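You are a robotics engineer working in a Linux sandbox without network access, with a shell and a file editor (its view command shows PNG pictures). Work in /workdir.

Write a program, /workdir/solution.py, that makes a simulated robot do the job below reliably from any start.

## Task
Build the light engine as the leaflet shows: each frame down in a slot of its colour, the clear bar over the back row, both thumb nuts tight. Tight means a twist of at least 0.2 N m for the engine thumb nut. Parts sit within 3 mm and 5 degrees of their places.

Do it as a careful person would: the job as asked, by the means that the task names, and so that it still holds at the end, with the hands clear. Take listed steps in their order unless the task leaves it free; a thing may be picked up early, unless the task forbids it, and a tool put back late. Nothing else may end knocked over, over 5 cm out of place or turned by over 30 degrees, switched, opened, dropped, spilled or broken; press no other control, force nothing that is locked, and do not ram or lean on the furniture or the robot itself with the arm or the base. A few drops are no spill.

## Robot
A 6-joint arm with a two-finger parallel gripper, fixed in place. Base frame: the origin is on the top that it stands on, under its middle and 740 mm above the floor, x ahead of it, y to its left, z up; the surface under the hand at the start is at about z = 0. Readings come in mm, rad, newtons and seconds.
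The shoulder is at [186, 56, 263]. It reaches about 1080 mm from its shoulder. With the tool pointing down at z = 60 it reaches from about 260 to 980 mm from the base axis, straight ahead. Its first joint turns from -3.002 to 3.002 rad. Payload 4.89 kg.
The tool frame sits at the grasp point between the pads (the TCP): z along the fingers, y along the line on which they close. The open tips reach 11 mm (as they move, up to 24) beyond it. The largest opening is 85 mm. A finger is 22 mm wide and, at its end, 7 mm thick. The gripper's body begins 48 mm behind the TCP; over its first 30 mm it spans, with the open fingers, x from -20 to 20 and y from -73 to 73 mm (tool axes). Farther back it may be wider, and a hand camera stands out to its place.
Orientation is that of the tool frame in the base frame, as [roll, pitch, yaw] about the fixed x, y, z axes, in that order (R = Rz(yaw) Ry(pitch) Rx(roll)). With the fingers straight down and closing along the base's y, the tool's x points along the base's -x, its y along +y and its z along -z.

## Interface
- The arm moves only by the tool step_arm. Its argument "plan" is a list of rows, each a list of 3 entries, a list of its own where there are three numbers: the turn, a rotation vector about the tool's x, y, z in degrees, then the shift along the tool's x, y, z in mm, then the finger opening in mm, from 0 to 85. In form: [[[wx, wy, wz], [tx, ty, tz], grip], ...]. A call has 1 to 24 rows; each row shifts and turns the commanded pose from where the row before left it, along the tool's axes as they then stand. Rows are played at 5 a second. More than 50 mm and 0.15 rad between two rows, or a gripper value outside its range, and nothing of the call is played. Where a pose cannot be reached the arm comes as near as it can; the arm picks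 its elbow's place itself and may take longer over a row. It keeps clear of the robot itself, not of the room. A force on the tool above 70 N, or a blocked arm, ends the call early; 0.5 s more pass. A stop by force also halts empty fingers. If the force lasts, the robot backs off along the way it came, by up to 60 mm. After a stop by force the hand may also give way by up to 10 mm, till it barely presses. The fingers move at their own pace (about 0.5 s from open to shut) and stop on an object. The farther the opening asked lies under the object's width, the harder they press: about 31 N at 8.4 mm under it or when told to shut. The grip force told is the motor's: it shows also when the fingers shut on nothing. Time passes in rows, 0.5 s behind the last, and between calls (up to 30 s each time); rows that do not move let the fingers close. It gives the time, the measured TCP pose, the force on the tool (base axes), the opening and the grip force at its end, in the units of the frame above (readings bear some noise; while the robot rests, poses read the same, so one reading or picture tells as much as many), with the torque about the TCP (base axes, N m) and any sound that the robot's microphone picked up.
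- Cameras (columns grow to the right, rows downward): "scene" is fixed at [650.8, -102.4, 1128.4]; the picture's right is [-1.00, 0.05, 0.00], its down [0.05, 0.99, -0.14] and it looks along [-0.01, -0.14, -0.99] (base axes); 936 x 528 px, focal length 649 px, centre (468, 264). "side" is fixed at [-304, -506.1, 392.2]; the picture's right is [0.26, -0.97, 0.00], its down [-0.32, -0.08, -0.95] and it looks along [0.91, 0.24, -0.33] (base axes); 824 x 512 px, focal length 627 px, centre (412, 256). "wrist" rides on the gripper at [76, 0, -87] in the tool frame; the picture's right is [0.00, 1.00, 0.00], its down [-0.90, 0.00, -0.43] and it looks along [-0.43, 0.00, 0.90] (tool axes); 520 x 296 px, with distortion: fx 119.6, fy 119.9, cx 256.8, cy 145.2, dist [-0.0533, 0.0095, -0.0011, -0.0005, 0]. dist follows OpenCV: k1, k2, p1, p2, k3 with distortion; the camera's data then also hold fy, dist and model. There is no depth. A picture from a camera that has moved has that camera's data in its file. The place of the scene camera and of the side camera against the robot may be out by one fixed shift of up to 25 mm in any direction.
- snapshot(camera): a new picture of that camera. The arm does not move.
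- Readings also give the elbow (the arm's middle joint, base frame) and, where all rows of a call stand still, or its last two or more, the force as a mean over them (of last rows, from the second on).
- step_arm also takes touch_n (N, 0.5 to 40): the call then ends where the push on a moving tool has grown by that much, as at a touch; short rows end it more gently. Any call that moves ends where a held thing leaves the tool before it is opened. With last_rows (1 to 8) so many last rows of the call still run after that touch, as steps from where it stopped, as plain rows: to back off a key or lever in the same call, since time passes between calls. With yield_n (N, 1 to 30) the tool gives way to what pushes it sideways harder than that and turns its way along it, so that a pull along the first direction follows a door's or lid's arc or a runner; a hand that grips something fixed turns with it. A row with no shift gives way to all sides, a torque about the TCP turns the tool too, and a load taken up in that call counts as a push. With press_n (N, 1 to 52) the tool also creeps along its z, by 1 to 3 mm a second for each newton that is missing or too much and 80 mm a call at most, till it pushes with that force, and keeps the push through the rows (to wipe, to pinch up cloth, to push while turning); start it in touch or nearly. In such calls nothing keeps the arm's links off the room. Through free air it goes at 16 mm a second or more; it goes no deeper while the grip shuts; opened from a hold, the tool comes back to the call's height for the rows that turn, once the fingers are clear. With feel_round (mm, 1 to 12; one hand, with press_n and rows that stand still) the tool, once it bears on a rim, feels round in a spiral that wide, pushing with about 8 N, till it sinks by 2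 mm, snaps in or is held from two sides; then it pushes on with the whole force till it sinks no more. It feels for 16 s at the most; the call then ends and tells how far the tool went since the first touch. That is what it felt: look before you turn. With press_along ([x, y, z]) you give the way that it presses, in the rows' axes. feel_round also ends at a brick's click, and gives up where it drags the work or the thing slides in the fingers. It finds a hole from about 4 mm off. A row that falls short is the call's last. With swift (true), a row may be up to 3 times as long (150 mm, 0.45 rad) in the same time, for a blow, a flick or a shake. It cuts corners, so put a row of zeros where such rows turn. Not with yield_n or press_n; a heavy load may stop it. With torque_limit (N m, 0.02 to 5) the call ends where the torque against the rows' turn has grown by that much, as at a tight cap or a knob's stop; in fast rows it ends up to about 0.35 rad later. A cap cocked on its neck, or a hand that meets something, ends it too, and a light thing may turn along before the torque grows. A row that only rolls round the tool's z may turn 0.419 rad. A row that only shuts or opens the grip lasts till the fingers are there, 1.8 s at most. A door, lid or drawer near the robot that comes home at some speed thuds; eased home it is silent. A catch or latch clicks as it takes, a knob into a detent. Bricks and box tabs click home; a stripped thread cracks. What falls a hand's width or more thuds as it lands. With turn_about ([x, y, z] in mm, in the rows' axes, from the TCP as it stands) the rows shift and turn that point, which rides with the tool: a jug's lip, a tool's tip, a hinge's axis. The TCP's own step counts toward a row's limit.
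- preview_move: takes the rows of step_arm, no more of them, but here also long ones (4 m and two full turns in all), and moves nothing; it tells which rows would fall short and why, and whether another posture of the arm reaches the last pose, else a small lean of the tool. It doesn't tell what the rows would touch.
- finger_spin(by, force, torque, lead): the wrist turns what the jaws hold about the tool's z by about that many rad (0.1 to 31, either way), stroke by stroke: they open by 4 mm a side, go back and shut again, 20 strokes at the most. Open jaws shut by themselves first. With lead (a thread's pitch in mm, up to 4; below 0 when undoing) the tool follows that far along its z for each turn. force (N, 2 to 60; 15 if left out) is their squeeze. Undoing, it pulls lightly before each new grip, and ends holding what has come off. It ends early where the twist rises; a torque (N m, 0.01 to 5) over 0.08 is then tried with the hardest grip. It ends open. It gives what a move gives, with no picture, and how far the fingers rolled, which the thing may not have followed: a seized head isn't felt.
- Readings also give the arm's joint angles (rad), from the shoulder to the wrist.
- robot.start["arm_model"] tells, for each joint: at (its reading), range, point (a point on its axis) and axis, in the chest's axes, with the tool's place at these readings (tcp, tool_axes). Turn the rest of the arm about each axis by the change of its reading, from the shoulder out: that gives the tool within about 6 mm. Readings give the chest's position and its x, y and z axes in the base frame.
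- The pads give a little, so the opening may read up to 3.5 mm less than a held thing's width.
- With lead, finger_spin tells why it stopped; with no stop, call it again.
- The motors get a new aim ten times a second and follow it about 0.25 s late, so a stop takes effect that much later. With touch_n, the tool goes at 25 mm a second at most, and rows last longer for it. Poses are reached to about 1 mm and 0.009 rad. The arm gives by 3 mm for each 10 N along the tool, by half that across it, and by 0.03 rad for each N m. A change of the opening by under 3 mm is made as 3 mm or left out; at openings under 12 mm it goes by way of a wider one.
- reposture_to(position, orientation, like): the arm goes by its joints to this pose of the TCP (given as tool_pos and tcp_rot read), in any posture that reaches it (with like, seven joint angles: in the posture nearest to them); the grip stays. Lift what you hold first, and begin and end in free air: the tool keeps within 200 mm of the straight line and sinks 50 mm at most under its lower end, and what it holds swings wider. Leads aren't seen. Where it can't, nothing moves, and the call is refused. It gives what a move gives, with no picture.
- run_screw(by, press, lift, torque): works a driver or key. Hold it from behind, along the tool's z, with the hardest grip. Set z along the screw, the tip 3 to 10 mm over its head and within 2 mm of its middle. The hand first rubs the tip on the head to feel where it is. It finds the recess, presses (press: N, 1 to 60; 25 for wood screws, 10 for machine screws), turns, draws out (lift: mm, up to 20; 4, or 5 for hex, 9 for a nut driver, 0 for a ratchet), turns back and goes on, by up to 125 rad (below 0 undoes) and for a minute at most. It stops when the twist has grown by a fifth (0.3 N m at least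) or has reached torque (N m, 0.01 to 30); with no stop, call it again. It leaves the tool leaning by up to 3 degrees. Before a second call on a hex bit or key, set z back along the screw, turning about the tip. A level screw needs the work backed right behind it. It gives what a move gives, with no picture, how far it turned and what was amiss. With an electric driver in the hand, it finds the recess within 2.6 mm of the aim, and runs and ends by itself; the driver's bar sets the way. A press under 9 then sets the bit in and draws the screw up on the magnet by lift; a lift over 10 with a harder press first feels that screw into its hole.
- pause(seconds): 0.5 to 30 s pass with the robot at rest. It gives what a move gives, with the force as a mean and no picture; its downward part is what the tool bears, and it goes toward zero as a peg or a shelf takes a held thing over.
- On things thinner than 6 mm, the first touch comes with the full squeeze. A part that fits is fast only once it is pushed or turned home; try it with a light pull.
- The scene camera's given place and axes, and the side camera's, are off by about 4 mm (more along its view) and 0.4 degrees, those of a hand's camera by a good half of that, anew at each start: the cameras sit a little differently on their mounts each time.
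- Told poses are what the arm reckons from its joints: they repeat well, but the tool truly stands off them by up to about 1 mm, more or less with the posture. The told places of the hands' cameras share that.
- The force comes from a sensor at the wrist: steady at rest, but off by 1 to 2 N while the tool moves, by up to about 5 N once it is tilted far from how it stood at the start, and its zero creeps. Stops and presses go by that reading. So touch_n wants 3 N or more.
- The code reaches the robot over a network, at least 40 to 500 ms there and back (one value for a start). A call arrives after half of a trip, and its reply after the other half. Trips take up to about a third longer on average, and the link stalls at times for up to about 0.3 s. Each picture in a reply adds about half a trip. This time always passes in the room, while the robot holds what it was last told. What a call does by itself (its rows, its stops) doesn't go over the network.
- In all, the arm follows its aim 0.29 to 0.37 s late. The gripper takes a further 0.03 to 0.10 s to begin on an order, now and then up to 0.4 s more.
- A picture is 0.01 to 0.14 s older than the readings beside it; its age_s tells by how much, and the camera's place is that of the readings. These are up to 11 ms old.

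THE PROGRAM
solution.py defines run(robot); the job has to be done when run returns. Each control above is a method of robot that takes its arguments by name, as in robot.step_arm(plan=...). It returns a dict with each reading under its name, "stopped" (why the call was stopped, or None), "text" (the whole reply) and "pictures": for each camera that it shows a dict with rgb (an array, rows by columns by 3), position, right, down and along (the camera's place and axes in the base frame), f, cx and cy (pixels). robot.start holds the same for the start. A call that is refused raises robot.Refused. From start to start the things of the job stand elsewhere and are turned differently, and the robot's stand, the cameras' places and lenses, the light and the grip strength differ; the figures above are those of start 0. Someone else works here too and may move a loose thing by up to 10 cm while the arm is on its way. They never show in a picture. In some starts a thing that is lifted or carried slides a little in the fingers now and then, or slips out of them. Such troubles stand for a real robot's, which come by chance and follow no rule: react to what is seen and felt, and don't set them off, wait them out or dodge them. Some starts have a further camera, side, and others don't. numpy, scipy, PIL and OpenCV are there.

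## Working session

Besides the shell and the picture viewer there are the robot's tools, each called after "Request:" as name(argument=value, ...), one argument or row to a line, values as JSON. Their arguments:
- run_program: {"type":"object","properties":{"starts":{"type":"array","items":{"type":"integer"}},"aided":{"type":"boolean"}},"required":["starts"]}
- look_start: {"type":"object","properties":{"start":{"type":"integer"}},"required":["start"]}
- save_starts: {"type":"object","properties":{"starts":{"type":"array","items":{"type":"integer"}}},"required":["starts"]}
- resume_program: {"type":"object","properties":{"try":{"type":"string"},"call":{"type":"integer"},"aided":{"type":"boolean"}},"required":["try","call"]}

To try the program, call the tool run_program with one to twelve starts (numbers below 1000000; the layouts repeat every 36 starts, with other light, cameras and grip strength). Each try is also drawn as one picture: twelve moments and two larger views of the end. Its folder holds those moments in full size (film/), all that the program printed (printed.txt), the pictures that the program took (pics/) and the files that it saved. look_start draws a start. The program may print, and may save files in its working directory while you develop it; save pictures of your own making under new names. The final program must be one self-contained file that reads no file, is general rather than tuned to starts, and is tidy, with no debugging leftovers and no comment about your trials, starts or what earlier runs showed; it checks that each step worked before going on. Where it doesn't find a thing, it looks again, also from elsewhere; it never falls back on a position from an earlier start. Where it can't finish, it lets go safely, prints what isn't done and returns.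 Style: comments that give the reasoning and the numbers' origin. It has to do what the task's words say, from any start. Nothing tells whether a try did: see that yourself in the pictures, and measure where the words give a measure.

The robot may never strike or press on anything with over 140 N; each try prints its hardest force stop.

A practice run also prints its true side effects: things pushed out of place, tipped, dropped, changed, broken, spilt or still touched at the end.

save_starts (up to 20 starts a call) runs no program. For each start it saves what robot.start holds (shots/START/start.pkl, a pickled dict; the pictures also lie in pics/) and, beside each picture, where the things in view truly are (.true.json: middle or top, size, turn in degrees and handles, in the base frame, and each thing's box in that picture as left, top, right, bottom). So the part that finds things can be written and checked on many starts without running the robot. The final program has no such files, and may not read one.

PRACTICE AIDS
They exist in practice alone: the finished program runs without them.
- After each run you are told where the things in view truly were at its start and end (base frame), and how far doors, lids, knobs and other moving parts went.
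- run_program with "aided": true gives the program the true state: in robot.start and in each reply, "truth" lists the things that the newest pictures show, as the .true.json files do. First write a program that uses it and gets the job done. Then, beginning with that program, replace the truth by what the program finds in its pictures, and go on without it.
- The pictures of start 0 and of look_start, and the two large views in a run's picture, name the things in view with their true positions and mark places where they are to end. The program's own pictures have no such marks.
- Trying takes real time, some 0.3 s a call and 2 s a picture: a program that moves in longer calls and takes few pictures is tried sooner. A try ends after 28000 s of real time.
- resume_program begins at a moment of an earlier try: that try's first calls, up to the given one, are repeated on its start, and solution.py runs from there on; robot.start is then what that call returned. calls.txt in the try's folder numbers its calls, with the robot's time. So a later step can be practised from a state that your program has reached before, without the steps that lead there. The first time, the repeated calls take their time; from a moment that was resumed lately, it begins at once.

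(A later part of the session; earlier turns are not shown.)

View /workdir/v/a.png

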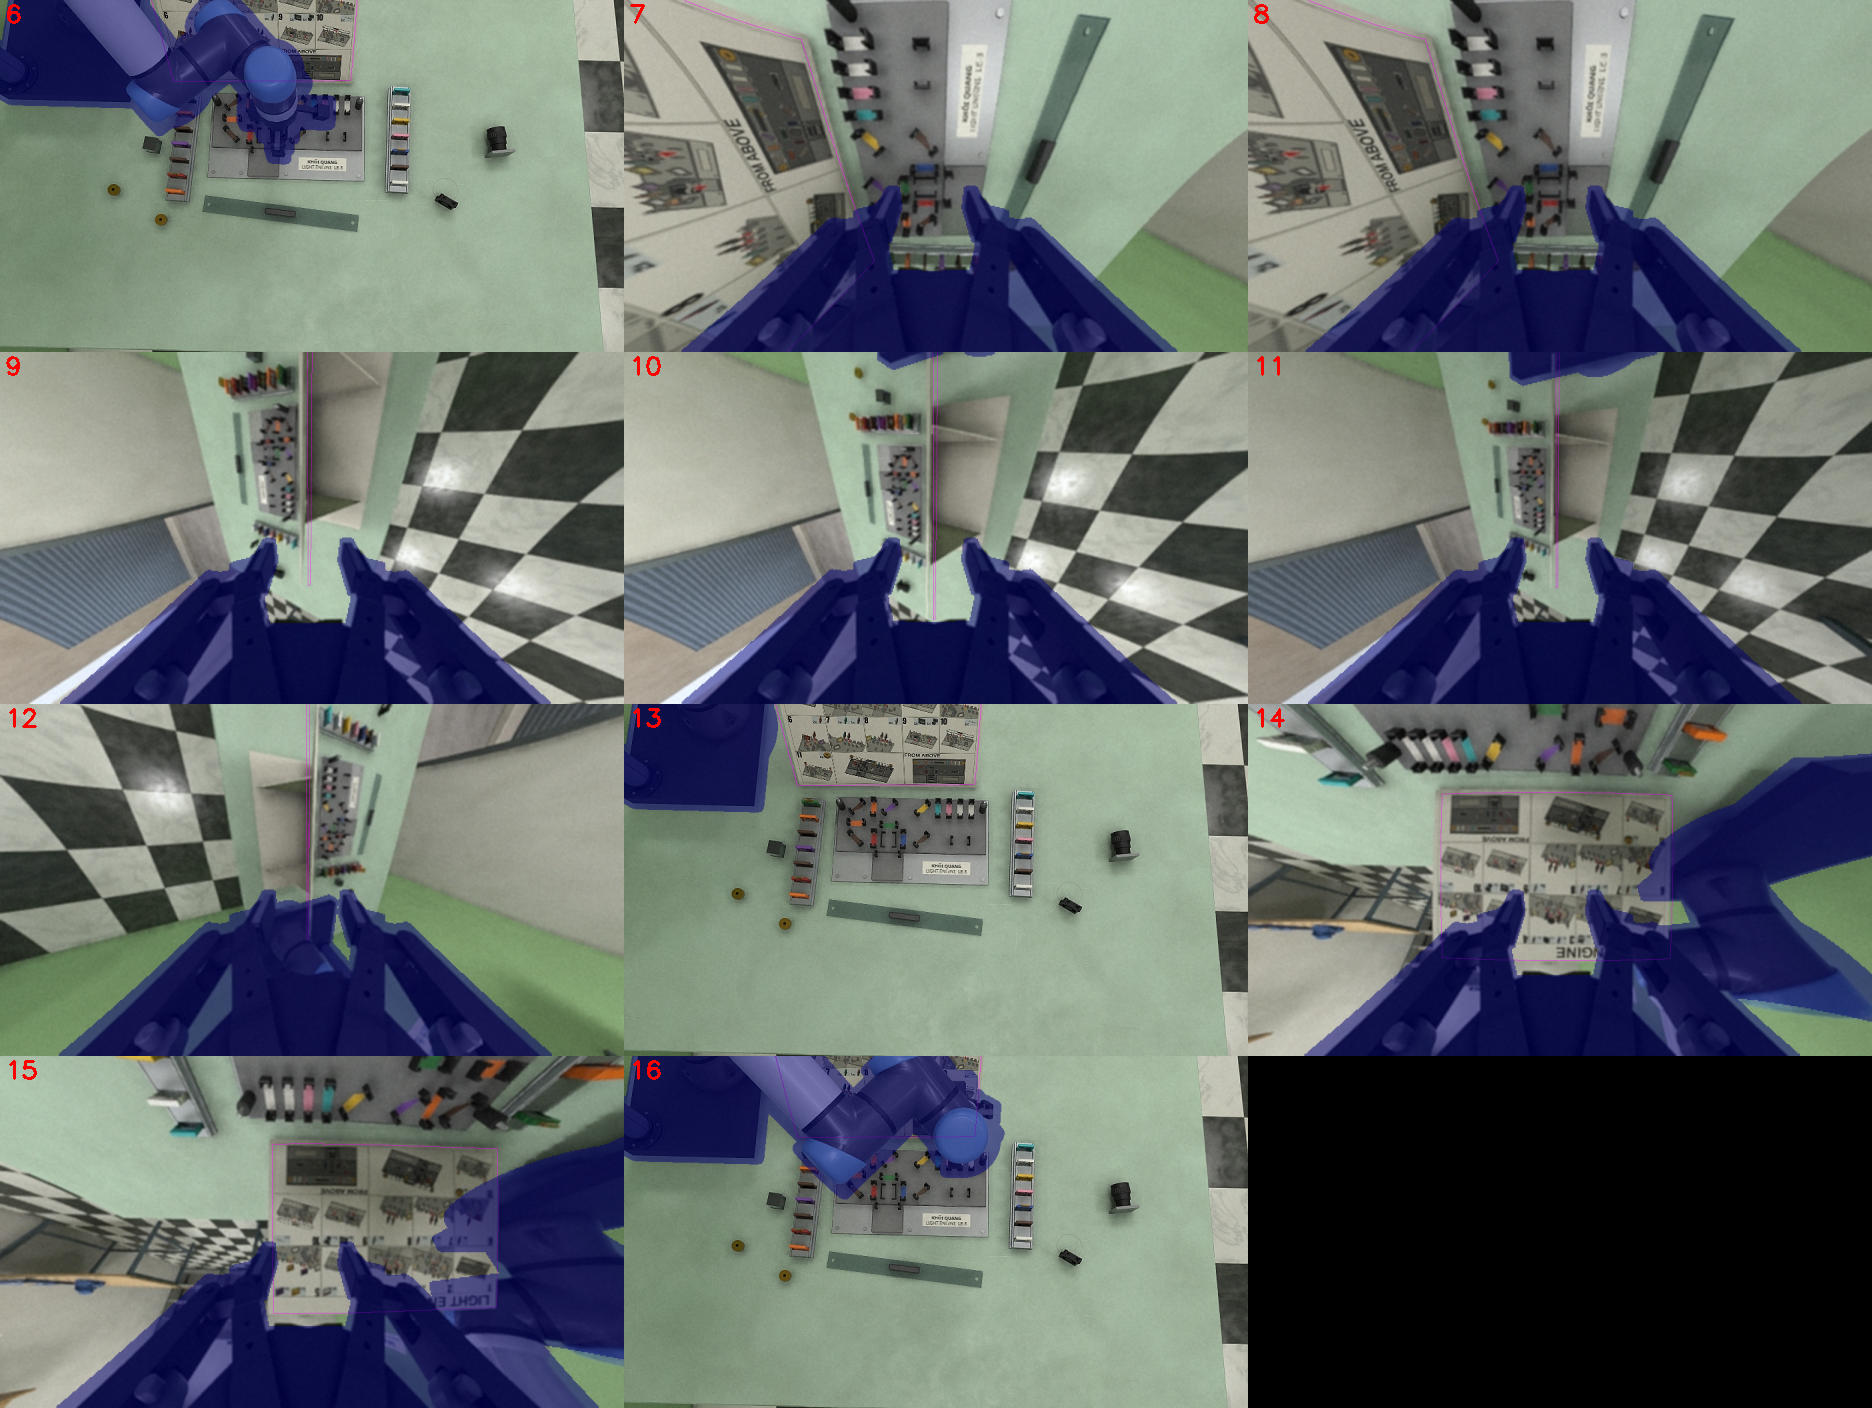

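```bash
cd /workdir && wc -l src/*.py && cat src/job.py
```

```text
   156 src/arm.py
   309 src/eyes.py
   127 src/fallen.py
   347 src/job.py
   231 src/models.py
   310 src/plan.py
   309 src/sight.py
   299 src/vision.py
   130 src/world.py
  2218 total
from eyes import *

# ---------------------------------------------------------------------------------------------
# The job.
# ---------------------------------------------------------------------------------------------

class Job(Survey):
    """Takes the parts to their seats one by one."""

    def __init__(self, robot):
        super().__init__(robot)
        self.tight = []    # the nuts that have been tightened

    def ways_on(self, part, seat):
        """Where a part may go next, best first, as (poses, steepest lean of the hand). Only what stands
        upright goes to its seat. What has fallen is first brought onto the bare table, where its height is
        known exactly and the hand has room to lean, and is then set upright there."""
        planner = self.planner
        if part.T[2, 2] > 0.99:
            yield [seat], 50
        elif part.name == 'bar':
            # It falls back onto its plate from any roll under 75 degrees.
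            for roll in (0, 0.9):
                yield planner.table_poses(part, [rot((roll, 0, 0))]), STEEPEST
        elif planner.lies_free(part):
            yield planner.table_poses(part, RESTS[:1]), STEEPEST
            yield planner.half_way(part), STEEPEST
        yield planner.table_poses(part, [part.T[:3, :3]]), STEEPEST

    def choose(self, part, seat):
        """The best Move for a part, of those that the robot can carry out; None if there is none."""
        planner = self.planner
        for goals, steepest in self.ways_on(part, seat):
            for _ in range(6):
                move = goals and planner.transfer(part, goals, self.arm.T, steepest)
                if not move:
                    break
                body = Boxes([(pose(), hand_shape(move.width)), (inv(move.G), part.solids)])
                move.above = planner.raised(lifted(move.place.T, part.kind.entry + 10), body, CRUISE)
                fetch = planner.route(self.arm.T, move.pick.clear, hand_boxes(move.pick.opening), planner.obstacles())
                bring = planner.route(move.pick.clear, move.above, body, planner.obstacles([part]))
                if fetch is None or not self.arm.allows(fetch + [move.pick.T]):
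                    planner.barred.append(move.pick.T)
                elif bring is None or not self.arm.allows(fetch + bring + [move.place.T]):
                    planner.barred.append(move.place.T)
                else:
                    return move
        return None

    def inspect(self, part, move):
        """Settles a part's pose from the posture in which it will be taken, so that the arm's own
        errors cancel. False if it isn't there."""
        world = self.world
        self.arm.grip(move.pick.opening)
        if not self.travel(self.planner.raised(move.pick.clear, self.body(), CRUISE)):
            self.planner.barred.append(move.pick.T)
            return False
        view, point = self.picture(), part.middle()
        if part.rack:
            self.settle_rack(part.rack, [view])
        self.refresh(view, point)
        if part.T is None:
            return False
        T = fit([view], world.bodies([part]), part.solids, part.T, (1.5, 1.5, 0, 0, 0, 1.5), pose(part.middle()), (1, 0.5, 0))[0]
        # One view among the guides is weaker evidence than the three close ones by which a fallen part was found.
        if presence([view], world.bodies([part]), part.solids, T) > (0 if part.tumbled else 0.2):
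            part.T = T
            return part.name != 'fan' or self.read_label(part, [view])
        if part.rack:
            self.find_rack(part.rack)
        self.relocate(part, part.middle())
        return False

    def retreat(self, way=(0, 0, LIFT)):
        self.arm.go(self.planner.raised(pose(way) @ self.arm.T, self.body(), 0), 15)

    def pick(self, part, move):
        """Takes a part and draws it clear; False if the hand doesn't find it as it was seen."""
        arm, stance = self.arm, move.pick
        way = (stance.clear - stance.T)[:3, 3]
        if abs(arm.opening - stance.opening) > 1:
            arm.grip(stance.opening)
        if not self.travel(stance.clear):
            self.planner.barred.append(stance.T)
            return False
        touched = arm.creep(stance.T, 4, 5)
        if arm.T[2, 3] - stance.T[2, 3] < (2 if touched else 3.5):
            arm.grip(0)
            # The pads give, so the opening reads up to 3.5 mm under the width.
            if -3.5 < arm.width - move.width < 2.5:
                # The pads have centred and squared the part; only along their faces does it lie as it stood.
                self.held, self.G, arm.load = part, nudged(move.G, offset(stance.T, arm.T) * (1, 0, 1, 0, 1, 0)), arm.width
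                part.T = part.rack = None
                # What has fallen may be caught on something, so it is drawn slowly.
                if not arm.creep(pose(way) @ arm.T, 2 if part.tumbled else 5, 15):
                    return True
                self.held = None
            arm.grip(stance.opening)
        self.planner.barred.append(stance.T)
        self.retreat(way)
        self.relocate(part, apply(stance.T @ inv(move.G), part.kind.centre))
        return False

    def aim(self, move, trust, on_engine):
        """Looks at the part in the hand and at its place, and gives the tool pose that brings it there;
        None if the hand would have no room in that pose. Parts slide down in the fingers; otherwise the grip as
        it was taken is known better than a picture tells it, unless that differs clearly or is to be trusted."""
        world, part, view = self.world, self.held, self.view()
        engine, load, target = world.engine, self.arm.T @ inv(self.G), move.target
        if on_engine:
            others = world.bodies([engine] + world.load_of(engine)) + [(load, part.solids)]
            seen = fit([view], others, world.loaded(engine), engine.T, (1, 1, 0.3, 0, 0, 0.15), softs=(1, 0.5, 0))[0]
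            target = seen @ inv(engine.T) @ target
        seen = fit([view], world.bodies(), part.solids, load, (2, 0.3, 3, 0.3, 4, 0.5), self.arm.T)[0]
        moved = apply(seen, part.kind.centre) - apply(load, part.kind.centre)
        if not (trust or np.linalg.norm(moved[:2]) > 2.5 or np.linalg.norm(offset(load, seen)[3:]) > 0.1):
            seen = lifted(load, moved[2])
        goal = target @ inv(seen) @ self.arm.T
        as_planned = np.linalg.norm(offset(goal, move.place.T)[3:]) < 0.06
        return goal if as_planned or self.planner.stance(goal, move.width, 6, self.planner.obstacles()) else None

    def descend(self, goal, height):
        """Goes across to stand over a pose, and then down to that height above it."""
        self.arm.go(lifted(goal, self.arm.T[2, 3] - goal[2, 3]))
        self.arm.creep(lifted(goal, height), 5, 6)

    def sink(self, goal):
        """Lowers the part in the hand till it bears, and gives the height that is left. Friction in a
        guide can stop the hand early, so it pushes on for as long as the part sinks."""
        arm = self.arm
        for _ in range(3):
            before = arm.T[2, 3]
            arm.creep(lifted(goal, -6), 1.5, 8)
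            if arm.T[2, 3] < goal[2, 3] + 1 or before - arm.T[2, 3] < 0.4:
                break
        return arm.T[2, 3] - goal[2, 3]

    def enter(self, goal, entry):
        """Brings the part in the hand down at a tool pose, feeling for its seat; True if it goes in by most of `entry`."""
        arm, is_bar = self.arm, self.held.name == 'bar'
        self.descend(goal, entry + 5)
        left = self.sink(goal)
        # A thin part that is held by its faces would only swivel between the pads if it were to feel round.
        if left > (0.7 if is_bar else 0.45) * entry and arm.width > 8:
            arm.play([arm.T] * 2, feel_round=3, **arm.pressing(9))
            left = self.sink(lifted(arm.T, goal[2, 3] - arm.T[2, 3]))
        if not is_bar:
            return left < 0.45 * entry
        # Half way down, one end of the bar is on its stud and the other stands on top of its own. A push
        # across swings it about the first, so that the second moves twice as far as the hand.
        for across in (1.5, 1.5, -3, -1.5, -1.5):
            if 0.25 * entry < left < 0.7 * entry:
                arm.shift(across * self.world.engine.T[:3, 1], 0.3, **arm.pressing(7))
                left = self.sink(lifted(arm.T, goal[2, 3] - arm.T[2, 3]))
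        return left < 0.25 * entry

    def insert(self, move):
        """Brings the part in the hand into its seat and lets it go; False if it is still in the hand."""
        arm, part = self.arm, self.held
        # If two aims miss, the next ones lie a little to each side: the guides take what comes within about 1.5 mm.
        for attempt, aside in enumerate([(0, 0), (0, 0), (0, 1.3), (0, -1.3), (1.3, 0), (-1.3, 0)]):
            # The bar's holes lie so far apart that the least turn in the fingers matters.
            goal = self.aim(move, attempt > 1 or attempt != (part.name == 'bar'), True) if self.travel(move.above) else None
            if goal is None:
                break
            if self.enter(pose(move.target[:3, :2] @ aside) @ goal, part.kind.entry):
                arm.grip(move.place.opening)
                self.held, part.T, part.fitted = None, move.target, True
                self.retreat()
                if not self.stands_fitted(part, [self.view()]):
                    self.relocate(part, part.middle())
                return True
            arm.shift((0, 0, move.above[2, 3] - arm.T[2, 3]), 5)
        return False

    def set_down(self, move):
        """Brings the part in the hand to its pose on the table and lets it go; False if it is still in the hand."""
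        goal = self.aim(move, True, False) if self.travel(move.above) else None
        if goal is not None:
            self.descend(goal, 8)
            self.arm.creep(lifted(goal, -6), 1, 4)
            self.release(move.place.opening)
        return goal is not None

    def release(self, opening):
        """Lets go of a part that bears on the table, and looks at how it has come to lie."""
        part, self.held = self.held, None
        point = apply(self.arm.T @ inv(self.G), part.kind.centre)
        self.arm.grip(opening)
        self.retreat()
        self.relocate(part, point)

    def unload(self):
        """Sets down whatever is in the hand on a free spot, just as it is held."""
        arm, part = self.arm, self.held
        for (x, y), yaw in itertools.product(self.planner.free_spots(part, arm.T[:3, 3]), (0, 45, -45, 90, -90)):
            if self.travel(self.planner.raised(pose((x, y, 0), rot_z(yaw) @ arm.T[:3, :3]), self.body(), CRUISE)):
                arm.creep(lifted(arm.T, -hand_boxes(round(arm.width)).heights(arm.T).min()), 3, 4)
                return self.release(min(arm.width + 20, 85))
        raise Failure(f'there is no way to set the {part.name} part down')

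    def after_slip(self):
        """Rises with the fingers still shut, so that they brush nothing; what they still hold is set down."""
        part, self.held = self.held, None
        print(f'The {part.name} part has slipped from the fingers and is sought.')
        part.lose(self.arm.T[:3, 3].copy(), tumbled=True)
        self.arm.go(self.planner.raised(self.arm.T, self.body(), CRUISE + 25), 10, touch_n=15)
        if self.arm.width > 2:
            self.held = part
            self.unload()

    def drag(self, part):
        """Draws a part round which the jaws have no room into the open, under a light press of the shut
        fingers. Gives the point where it should lie then."""
        arm, way, point = self.arm, self.planner.drag(part), part.middle()
        if way:
            T, shift = way
            arm.grip(0)
            if self.travel(lifted(T, LIFT)):
                self.descend(T, 6)
                if arm.creep(lifted(T, -6), 0.7, 4):
                    arm.play([arm.T] * 3, press_n=5)
                    arm.shift(shift, 2, press_n=5, touch_n=12)
                    point[:2] = arm.T[:2, 3]
                self.retreat()
        return point

    def stands_fitted(self, part, views):
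        """Whether the views show a part down in its seat, and not stuck on its way in. The guides leave it
        no play sideways. A part that is stuck is explained a third better, or more, by a higher pose."""
        others, spread = self.world.bodies([part]), (0.4, 0.4, 2, 1.5, 1.5, 0.5)
        tries = [fit(views, others, part.solids, lifted(part.T, dz), spread, pose(part.middle()), (1, 0.5, 0))[0]
                 for dz in np.arange(0, part.kind.entry + 1, 7)]
        loss, pixels = misfit(views, others, part.solids, tries + [None]).T
        down, *higher = loss[-1] - loss[:-1]
        return down > 0.25 * (pixels[0] + 20) and 1.2 * down > max(higher) and tries[0][2, 3] < part.T[2, 3] + 3

    def advance(self, part, seat):
        """One try at bringing a part to its seat, or nearer to that."""
        if part.T is None:
            self.search(part)
        # A part may have dropped into its seat. A nut is on its stud however far it has been run down.
        here = lifted(seat, min(part.T[2, 3] - seat[2, 3], 0)) if part.name == 'nut' else seat
        if part.kind.apart(part.T, here) < 3:
            part.T, part.fitted = here, True
            return
        move = self.choose(part, seat)
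        if move and not self.inspect(part, move):
            return
        move = move and self.choose(part, seat)
        if not move:
            # What was barred may not be in the way once the part has been looked at again, and a far part
            # may be within reach only if the upper arm passes closer over the leaflet. Failing that, it is dragged.
            point = self.drag(part) if self.planner.room < ROOM else part.middle()
            self.planner.start_afresh(self.planner.room / 2)
            self.relocate(part, point)
        elif self.pick(part, move):
            if not (self.insert(move) if part.kind.apart(move.target, seat) < 1 else self.set_down(move)):
                self.planner.barred.append(move.place.T)
                self.unload()

    def install(self, part):
        """Brings a part to its seat. One that has fallen takes up to four moves, and may slip again in each."""
        self.planner.start_afresh()
        self.watch_leaflet()
        for _ in range(16):
            try:
                self.advance(part, self.world.engine.T @ part.seat)
            except Slip:
                self.after_slip()
            if part.fitted:
                return
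        raise Failure(f'the {part.name} part does not go into its place')

    def tighten(self, nut):
        """Runs a nut down its stud; True if the twist has risen to the mark and the nut is seen down on the bar."""
        arm = self.arm
        # The finger tips end just under the knurled head, and the wrist starts from the middle of its range.
        tools = [hand(nut.T[:3, 3] + (0, 0, 9 + tip(25)), yaw) for yaw in range(0, 360, 30)]
        arm.grip(39)
        T = next((T for T in sorted(tools, key=lambda T: abs(self.kin.to_wrist(T)[5])) if self.travel(lifted(T, 30))), None)
        if T is None:
            raise Failure('the hand cannot be brought over a thumb nut')
        arm.creep(T, 3, 5)
        # Up to ten turns of 1 mm, of which it needs six, and half as much again as the 0.2 N m that count as tight.
        spins = (arm.read(self.robot.finger_spin(by=12.5, force=15, lead=1.0, torque=0.3)) for _ in range(5))
        stopped = next(filter(None, spins), '')
        arm.opening = 39
        self.retreat()
        nut.T = lifted(nut.T, POST_TOP + 3 - nut.T[2, 3])
        return 'torque asked' in stopped and self.stands_fitted(nut, [self.view()])

    def fasten(self, nut):
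        for _ in range(3):
            self.install(nut)
            if self.tighten(nut):
                self.tight.append(nut)
                return
            self.relocate(nut, nut.middle())
        raise Failure('a thumb nut does not come tight')

    def doubtful(self, parts):
        """Those of the fitted parts that don't show in their seats from the engine's front and back."""
        engine = self.world.engine
        self.arm.grip(85)
        views = [view for yaws in self.sides(yaw_of(engine.T) + 90, 2) for view in self.look(engine.T[:3, 3], 130, yaws)]
        return [part for part in parts if not self.stands_fitted(part, views)]

    def recheck(self, parts):
        """Looks fitted parts over, since a later one may have fallen on them, and fits anew what isn't in its seat."""
        for part in self.doubtful(parts):
            self.relocate(part, part.middle())
            self.install(part)

    def build(self):
        self.survey()
        *optics, bar, left, right = self.world.parts
        for part in optics:
            self.install(part)
        # The bar shuts the back row in, so all is checked before it goes on.
        self.recheck(optics)
        self.install(bar)
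        self.fasten(left)
        self.fasten(right)
        self.recheck([part for part in optics if part.seat[1, 3] != BACK_ROW])

    def withdraw(self):
        """Sets down what is in the hand, and rises clear of the work."""
        if self.held:
            self.arm.load = None
            self.unload()
        self.arm.go(self.planner.raised(self.arm.T, self.body(), CRUISE + 40), 15, touch_n=10)

    def undone(self):
        missing = [part.name for part in self.world.parts if not part.fitted]
        return f'not fitted: {", ".join(missing) or "nothing"}; thumb nuts tight: {len(self.tight)} of 2'


def run(robot):
    job = Job(robot)
    try:
        job.build()
        print('Done: every part is in its place and both thumb nuts are tight.')
    except (Failure, robot.Refused) as reason:
        print(f'Not done, as {reason}; {job.undone()}.')
        with contextlib.suppress(Failure, robot.Refused):
            job.withdraw()
```

```bash
cd /workdir && cat src/eyes.py
```

```text
from fallen import *
from plan import *
from arm import *

# ---------------------------------------------------------------------------------------------
# Looking about.
# ---------------------------------------------------------------------------------------------

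class Failure(Exception):
    """The job can't be carried on."""


class Rig:
    """The arm with its cameras: moves along clear routes and takes pictures in true places."""

    def __init__(self, robot):
        self.robot, self.arm, self.world = robot, Arm(robot), World()
        self.kin = self.arm.kin
        self.planner = Planner(self.world, self.kin)
        self.mount = np.zeros(6)    # how the hand camera sits off its told place
        self.scene = None           # the true place of the scene camera
        self.held = self.G = None   # the part in the hand, and the tool's pose in that part's frame

    def view(self, camera='wrist'):
        view = View(self.robot.snapshot(camera=camera)['pictures'][camera])
        if camera == 'wrist':
            view.T = nudged(view.T, self.mount)
        elif self.scene is not None:
            view.T = self.scene
        arm = stand_shape() + [MAST] + [rod(*link) for link in self.kin.links(self.arm.T)]
        leave_out(view, [(self.arm.T, hand_shape(self.arm.width)), (pose(), arm)], 2 if camera == 'wrist' else 8)
        return view

    def picture(self, camera='wrist'):
        """A view for seeking things: its colours can be compared with PAINT, and the parts that are
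        printed on the leaflet don't count."""
        view, leaflet = self.view(camera), self.world.leaflet
        if leaflet.T is not None:
            leave_out(view, [(leaflet.T, leaflet.solids)], 3)
        balance(view, self.world)
        return view

    def body(self):
        """What rides on the wrist, in the tool frame."""
        if self.held:
            return Boxes([(pose(), hand_shape(self.arm.width)), (inv(self.G), self.held.solids)])
        return hand_boxes(round(min(max(self.arm.width, self.arm.opening), 85)))

    def travel(self, goal):
        """Goes to a pose by a clear route; False if there is none or the arm doesn't get there."""
        corners = self.planner.route(self.arm.T, goal, self.body(), self.planner.obstacles())
        if corners is None or not self.arm.allows(corners):
            return False
        for T in corners:
            if not self.arm.is_at(T, 1.5) and (self.arm.go(T, 30.0 if self.held else 45.0) or not self.arm.is_at(T, 6)):
                return False
        return True

    def yaws_from(self, yaw, count):
        """Sides spread evenly from `yaw`, those nearest to the camera's present one first."""
        return sorted(yaw + np.arange(count) * 360 / count, key=lambda y: -np.cos(np.radians(y - yaw_of(self.arm.T))))

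    def sides(self, yaw, count):
        """The same, each side with the two next to it in case it has no room."""
        return [[side, side + 30, side - 30] for side in self.yaws_from(yaw, count)]

    def go_over(self, point, height, yaws, aside=0.0, tilt=0.0):
        """Brings the hand camera over a point, on the first side of `yaws` where there is room. With
        `aside` the fingers stay that far beyond the point, so that they don't hide it."""
        body, obstacles, found = self.body(), self.planner.obstacles(), []
        for (k, yaw), lean, dz in itertools.product(enumerate(yaws), (0, 20, -20, 40, -40), (0, 40, 100)):
            T = hand((point[0], point[1], 0), yaw, tilt + lean) @ pose((-aside, 0, -height - dz))
            if self.planner.is_free(T, body, obstacles, 12):
                found.append((k + abs(lean) / 10 + dz / 40, T))
        return any(self.travel(T) for _, T in sorted(found, key=lambda f: f[0])[:4])

    def look(self, *where):
        """A list with the picture from go_over's place, or an empty one if the hand can't get there."""
        return [self.picture()] if self.go_over(*where) else []


class Survey(Rig):
    """Finds out where everything stands."""

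    def find_engine_in_scene(self):
        """The engine's rough pose. If the arm hides it, the arm swings aside at its present height."""
        for swing in (0.0, 0.5, -1.0):
            if swing:
                self.arm.go(self.kin.from_wrist(self.kin.to_wrist(self.arm.T) + (swing, 0, 0, 0, 0, 0)), touch_n=5)
            view = self.view('scene')
            score, T = find_engine(view, flat(*ray_point(view, view.c, 0)[:2]), 400, range(0, 360, 4))
            if score > 0.6:
                self.world.engine.T = fit([view], [], self.world.engine.solids, T, (20, 20, 0, 0, 0, 5), softs=(3, 3, 2, 1))[0]
                return view
        raise Failure('the engine is not to be seen')

    def align(self, view):
        """Moves the scene camera's place until its picture agrees with where the engine is."""
        engine = self.world.engine
        seen = find_engine(view, engine.T, 40, (-2, 0, 2))[1]
        seen = fit([view], [], engine.solids, seen, (20, 20, 0, 0, 0, 5), softs=(3, 2))[0]
        view.T = engine.T @ inv(seen) @ view.T
        seen = fit([view], [], engine.solids, engine.T, (20, 20, 20, 0.5, 0.5, 0.5), view.T, (2, 1, 0.5, 0.5))[0]
        self.scene = view.T = engine.T @ inv(seen) @ view.T
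        balance(view, self.world)
        self.world.leaflet.T = find_leaflet(view, self.world)

    def calibrate(self):
        """The engine, seen from four sides, gives both its own pose and the hand camera's true place."""
        engine = self.world.engine
        views = [self.view() for yaws in self.sides(yaw_of(engine.T), 4) if self.go_over(engine.T[:3, 3], 130, yaws)]
        if len(views) < 3:
            raise Failure('the hand camera cannot be brought over the engine')
        # The tall posts can mislead the correlation in one view, so all start from the median.
        rough = nudged(engine.T, np.median([offset(engine.T, find_engine(v, engine.T, 48, range(-4, 5, 2))[1]) for v in views], axis=0))
        engine.T, seen = fit(views, [], engine.solids, rough, (10, 10, 0, 0, 0, 3), softs=(3, 2, 1.5))[0], []
        for view in views:
            T = fit([view], [], engine.solids, engine.T, (5, 5, 3, 0.5, 0.5, 1), softs=(2, 1.5, 1))[0]
            T, (match,) = fit([view], [], engine.solids, T, (20, 20, 20, 5, 5, 5), softs=(1, 0.5, 0, 0))
            # Beyond the picture's own scatter, told tool poses are off by some 0.2 mm and 0.04 degrees.
            scatter = 9 * np.linalg.inv(match.normal()[0]) + np.diag([0.2 ** 2] * 3 + [0.0007 ** 2] * 3)
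            seen.append((view.T, inv(T) @ view.T, np.linalg.cholesky(np.linalg.inv(scatter)).T))

        def misses(x):
            T = engine.T @ flat(x[6], x[7], 0, x[8])
            usual = [x[:3] / 3, x[3:6] / 0.006]    # the camera's mount is true to about 3 mm and 0.3 degrees
            return np.concatenate([firm @ offset(T @ local, nudged(told, x[:6])) for told, local, firm in seen] + usual)

        x = least_squares(misses, np.zeros(9), x_scale='jac', loss='cauchy', f_scale=2.0).x
        self.mount, engine.T = x[:6], engine.T @ flat(x[6], x[7], 0, x[8])
        for view in views:
            view.T = nudged(view.T, self.mount)
        return views

    def sweep(self, near):
        """Ever more views: from both sides of a point, then from all round the engine. Each comes with one
        by the scene camera, since the arm now hides another part of the table."""
        across = self.arm.T[:3, 1] * (70, 70, 0)
        around = apply(self.world.engine.T, [(x, y, 0) for x in (-380, 0, 380) for y in (-260, 40)])
        for point in [near + across, near - across] + sorted(around, key=lambda p: np.linalg.norm(p - near)):
            yield self.look(point, 140, self.yaws_from(yaw_of(self.arm.T), 4), 20) + [self.picture('scene')]

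    def unplaced(self):
        """The things that should stand upright on the table, but it isn't known where."""
        parts = [p for p in self.world.parts if not (p.tumbled or p is self.held or p.name in FRAME_COLOURS)]
        return [t for t in self.world.racks + parts if t.T is None]

    def note(self, view):
        """Enters those of them that a view shows."""
        for thing, T in spot(view, self.world, self.unplaced()).items():
            thing.T = T

    def refresh(self, view, point):
        """Settles the upright parts on the table round a point, and looks for those that have been moved."""
        world = self.world
        for part in world.parts:
            stands = part.T is not None and not (part.rack or part.fitted or part.tumbled)
            if not stands or np.linalg.norm(part.middle() - point) > 110 + part.kind.radius:
                continue
            others = world.bodies([part])
            shape = Silhouette(part.solids, [Evidence(view, others)])
            T = shape.climb(part.T, (4, 4, 0, 0, 0, 4))
            inside, marks = next(shape.draw(T, 0))
            if shape.share(T) > 0.6:
                part.T = fit([view], others, part.solids, T, (4, 4, 0, 0, 0, 6))[0]
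            elif marks[inside].sum() < -0.3 * inside.sum():
                part.lose(part.middle(), tumbled=False)
        if self.unplaced():
            self.note(view)

    def rack_views(self, rack):
        """One view over each half of a rack, with the fingers beside it, so that all frames show their tops."""
        yaws = self.yaws_from(yaw_of(rack.T), 2)
        yaws += [yaw + turn for yaw in yaws for turn in (40, -40)]
        return [view for y in (-70, 70) for view in self.look(apply(rack.T, (0, y, 0)), 100, yaws, 45)]

    def fit_rack(self, rack, solids, views):
        """The pose of a rack. Its pockets repeat every 36 mm, so the fit starts from several places along it."""
        others = self.world.bodies([rack] + self.world.load_of(rack))
        tries = [fit(views, others, solids, rack.T @ flat(0, y), (10, 10, 0, 0, 0, 4), softs=(4, 3, 2, 1))[0]
                 for y in range(-36, 37, 18)]
        T = tries[np.argmin(misfit(views, others, solids, tries)[:, 0])]
        return fit(views, others, solids, T, (3, 3, 0, 0, 0, 1), softs=(1, 0.5, 0))

    def read_racks(self):
        """Reads the colour of each frame's top, and shares the leaflet's colours out among the pockets."""
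        # Each frame is drawn with a ribbon, so that the ribbons that there are don't tint the tops under them.
        frames = [Solid(f'{k} {s.paint}', P @ s.T, 2 * s.half) for k, P in enumerate(POCKETS) for s in frame_shape('red')]
        pockets = []
        for rack in self.world.racks:
            views = self.rack_views(rack)
            if not views:
                raise Failure('the hand camera cannot be brought over a rack')
            rack.T, matches = self.fit_rack(rack, rack.solids + frames, views)
            pockets += [(rack, P, top_colour(matches, f'{k} red')) for k, P in enumerate(POCKETS)]
        parts = [p for p in self.world.parts if p.name in FRAME_COLOURS]
        for i, j in zip(*linear_sum_assignment([[colour_miss(colour, p.name) for p in parts] for *_, colour in pockets])):
            rack, P, _ = pockets[i]
            parts[j].rack, parts[j].T = rack, rack.T @ P

    def survey(self):
        world = self.world
        scene = self.find_engine_in_scene()
        self.align(scene)
        views = self.calibrate()
        self.align(scene)
        if world.leaflet.T is not None:
            self.settle_leaflet(views + [scene])
        self.note(scene)
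        sweep = self.sweep(apply(world.engine.T, (0, -100, 0)))
        while self.unplaced() and (views := next(sweep, None)):
            for view in views[::-1]:
                self.note(view)
        if any(rack.T is None for rack in world.racks):
            raise Failure('a rack of frames is not to be seen')
        self.read_racks()
        for part in self.unplaced():
            part.lose(world.engine.T[:3, 3], tumbled=False)

    def settle_leaflet(self, views):
        leaflet, others = self.world.leaflet, self.world.bodies([self.world.leaflet])
        leaflet.T = fit(views, others, leaflet.solids, leaflet.T, (15, 15, 0, 0, 0, 4), softs=(4, 3, 2, 1.5, 1))[0]

    def watch_leaflet(self):
        """The shoulder sweeps a circle of 210 mm whatever the hand does. A leaflet that stands within it
        gets pushed aside a little, and the hand has to keep off it where it is now."""
        leaflet = self.world.leaflet
        if leaflet.T is not None and Boxes([(leaflet.T, leaflet.solids)]).distances(self.kin.base[None]).min() < 220:
            self.settle_leaflet([self.view('scene')])

    def settle_rack(self, rack, views):
        """Racks stand loose and shift a little as frames are drawn or dropped."""
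        world = self.world
        others = world.bodies([rack] + world.load_of(rack))
        world.move_rack(rack, fit(views, others, world.loaded(rack), rack.T, (3, 3, 0, 0, 0, 1), softs=(2, 1, 0.5))[0])

    def find_rack(self, rack):
        """Finds a rack that may have been moved, with all that stands in it."""
        world = self.world
        ghost = Thing('loaded rack', world.loaded(rack))
        for view in itertools.chain.from_iterable(itertools.islice(self.sweep(rack.T[:3, 3]), 3)):
            found = spot(view, world, [ghost], [rack] + world.load_of(rack))
            if found and np.linalg.norm(found[ghost][:3, 3] - rack.T[:3, 3]) < 130:
                world.move_rack(rack, min((found[ghost] @ S for S in HALF_TURN), key=lambda T: np.linalg.norm(offset(rack.T, T)[3:])))
                break
        world.move_rack(rack, self.fit_rack(rack, ghost.solids, self.rack_views(rack))[0])

    def read_label(self, fan, views):
        """The fan's outline doesn't tell its front from its back; only the label on its hub does."""
        side = sum(label_side(view, fan.T) for view in views)
        for yaws in self.sides(yaw_of(fan.T) + 90, 2):
            if side == 0:
                side = sum(label_side(view, fan.T) for view in self.look(fan.middle(), 75, yaws, 30, -15))
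        if side > 0:
            fan.T = fan.T @ HALF_TURN[1]
        return side != 0

    def examine(self, part, point, least=0.45):
        """Looks closely at a point from three sides, and enters the part if it lies there with that much presence."""
        world, kind = self.world, part.kind
        height = 45 + max(kind.radius, point[2])
        views = [view for yaws in self.sides(yaw_of(self.arm.T), 3) for view in self.look(point, height, yaws, 30, -15)]
        if len(views) < 2:
            return False
        for rack in world.racks:
            if np.linalg.norm(rack.T[:3, 3] - point) < 170:
                self.settle_rack(rack, views)
        pockets = world.empty_pockets() if part.name in FRAME_COLOURS else []
        seats = [world.engine.T @ p.seat for p in world.parts if p.kind is kind or {p.name, part.name} <= set(FRAME_COLOURS)]
        T = locate(kind, views, world.bodies(), point, [P for _, P in pockets] + seats)
        if presence(views, world.bodies(), part.solids, T) < least:
            return False
        part.T, part.tumbled = T, True
        part.rack = next((rack for rack, P in pockets if kind.apart(T, P) < 3), None)
        if part.name == 'fan':
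            self.read_label(part, views)
        return True

    def relocate(self, part, point):
        """Forgets a part's pose and takes it anew at a point; if it isn't there, it has to be sought."""
        part.lose(point, tumbled=True)
        self.examine(part, point)

    def search(self, part):
        """Finds a part that has fallen or isn't where it was."""
        world, views, tried, least = self.world, [], [], 0.7
        self.arm.grip(85)
        for station, (*close, scene) in enumerate(self.sweep(part.last)):
            views += close
            for view in close + [scene]:
                self.refresh(view, part.last)
            if part.T is not None:
                return
            if station == 4:
                # Pieces of the engine can pass for a pale part, so a faint match is taken only for want of a clear one.
                tried, least = [], 0.45
            if station > 0:
                # The scene camera looks into the lamps' glare on whatever lies flat, so it has half a vote.
                scene.valid = scene.valid / 2
                volume = Volume(part.kind, views + [scene], world.bodies(), world.bench.min(0), world.bench.max(0), 5.0)
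                points = volume.peaks(part.last)
                # Among the guides a pale part hardly stands out, but there it doesn't bounce far either.
                points.insert(1, np.r_[part.last[:2], 30])
                fresh = (p for p in points if not world.out_of_play(p) and all(np.linalg.norm((p - q)[:2]) > 25 for q in tried))
                for point in itertools.islice(fresh, 2):
                    tried.append(point)
                    if self.examine(part, point, least):
                        return
        raise Failure(f'the {part.name} part is not to be found')
```

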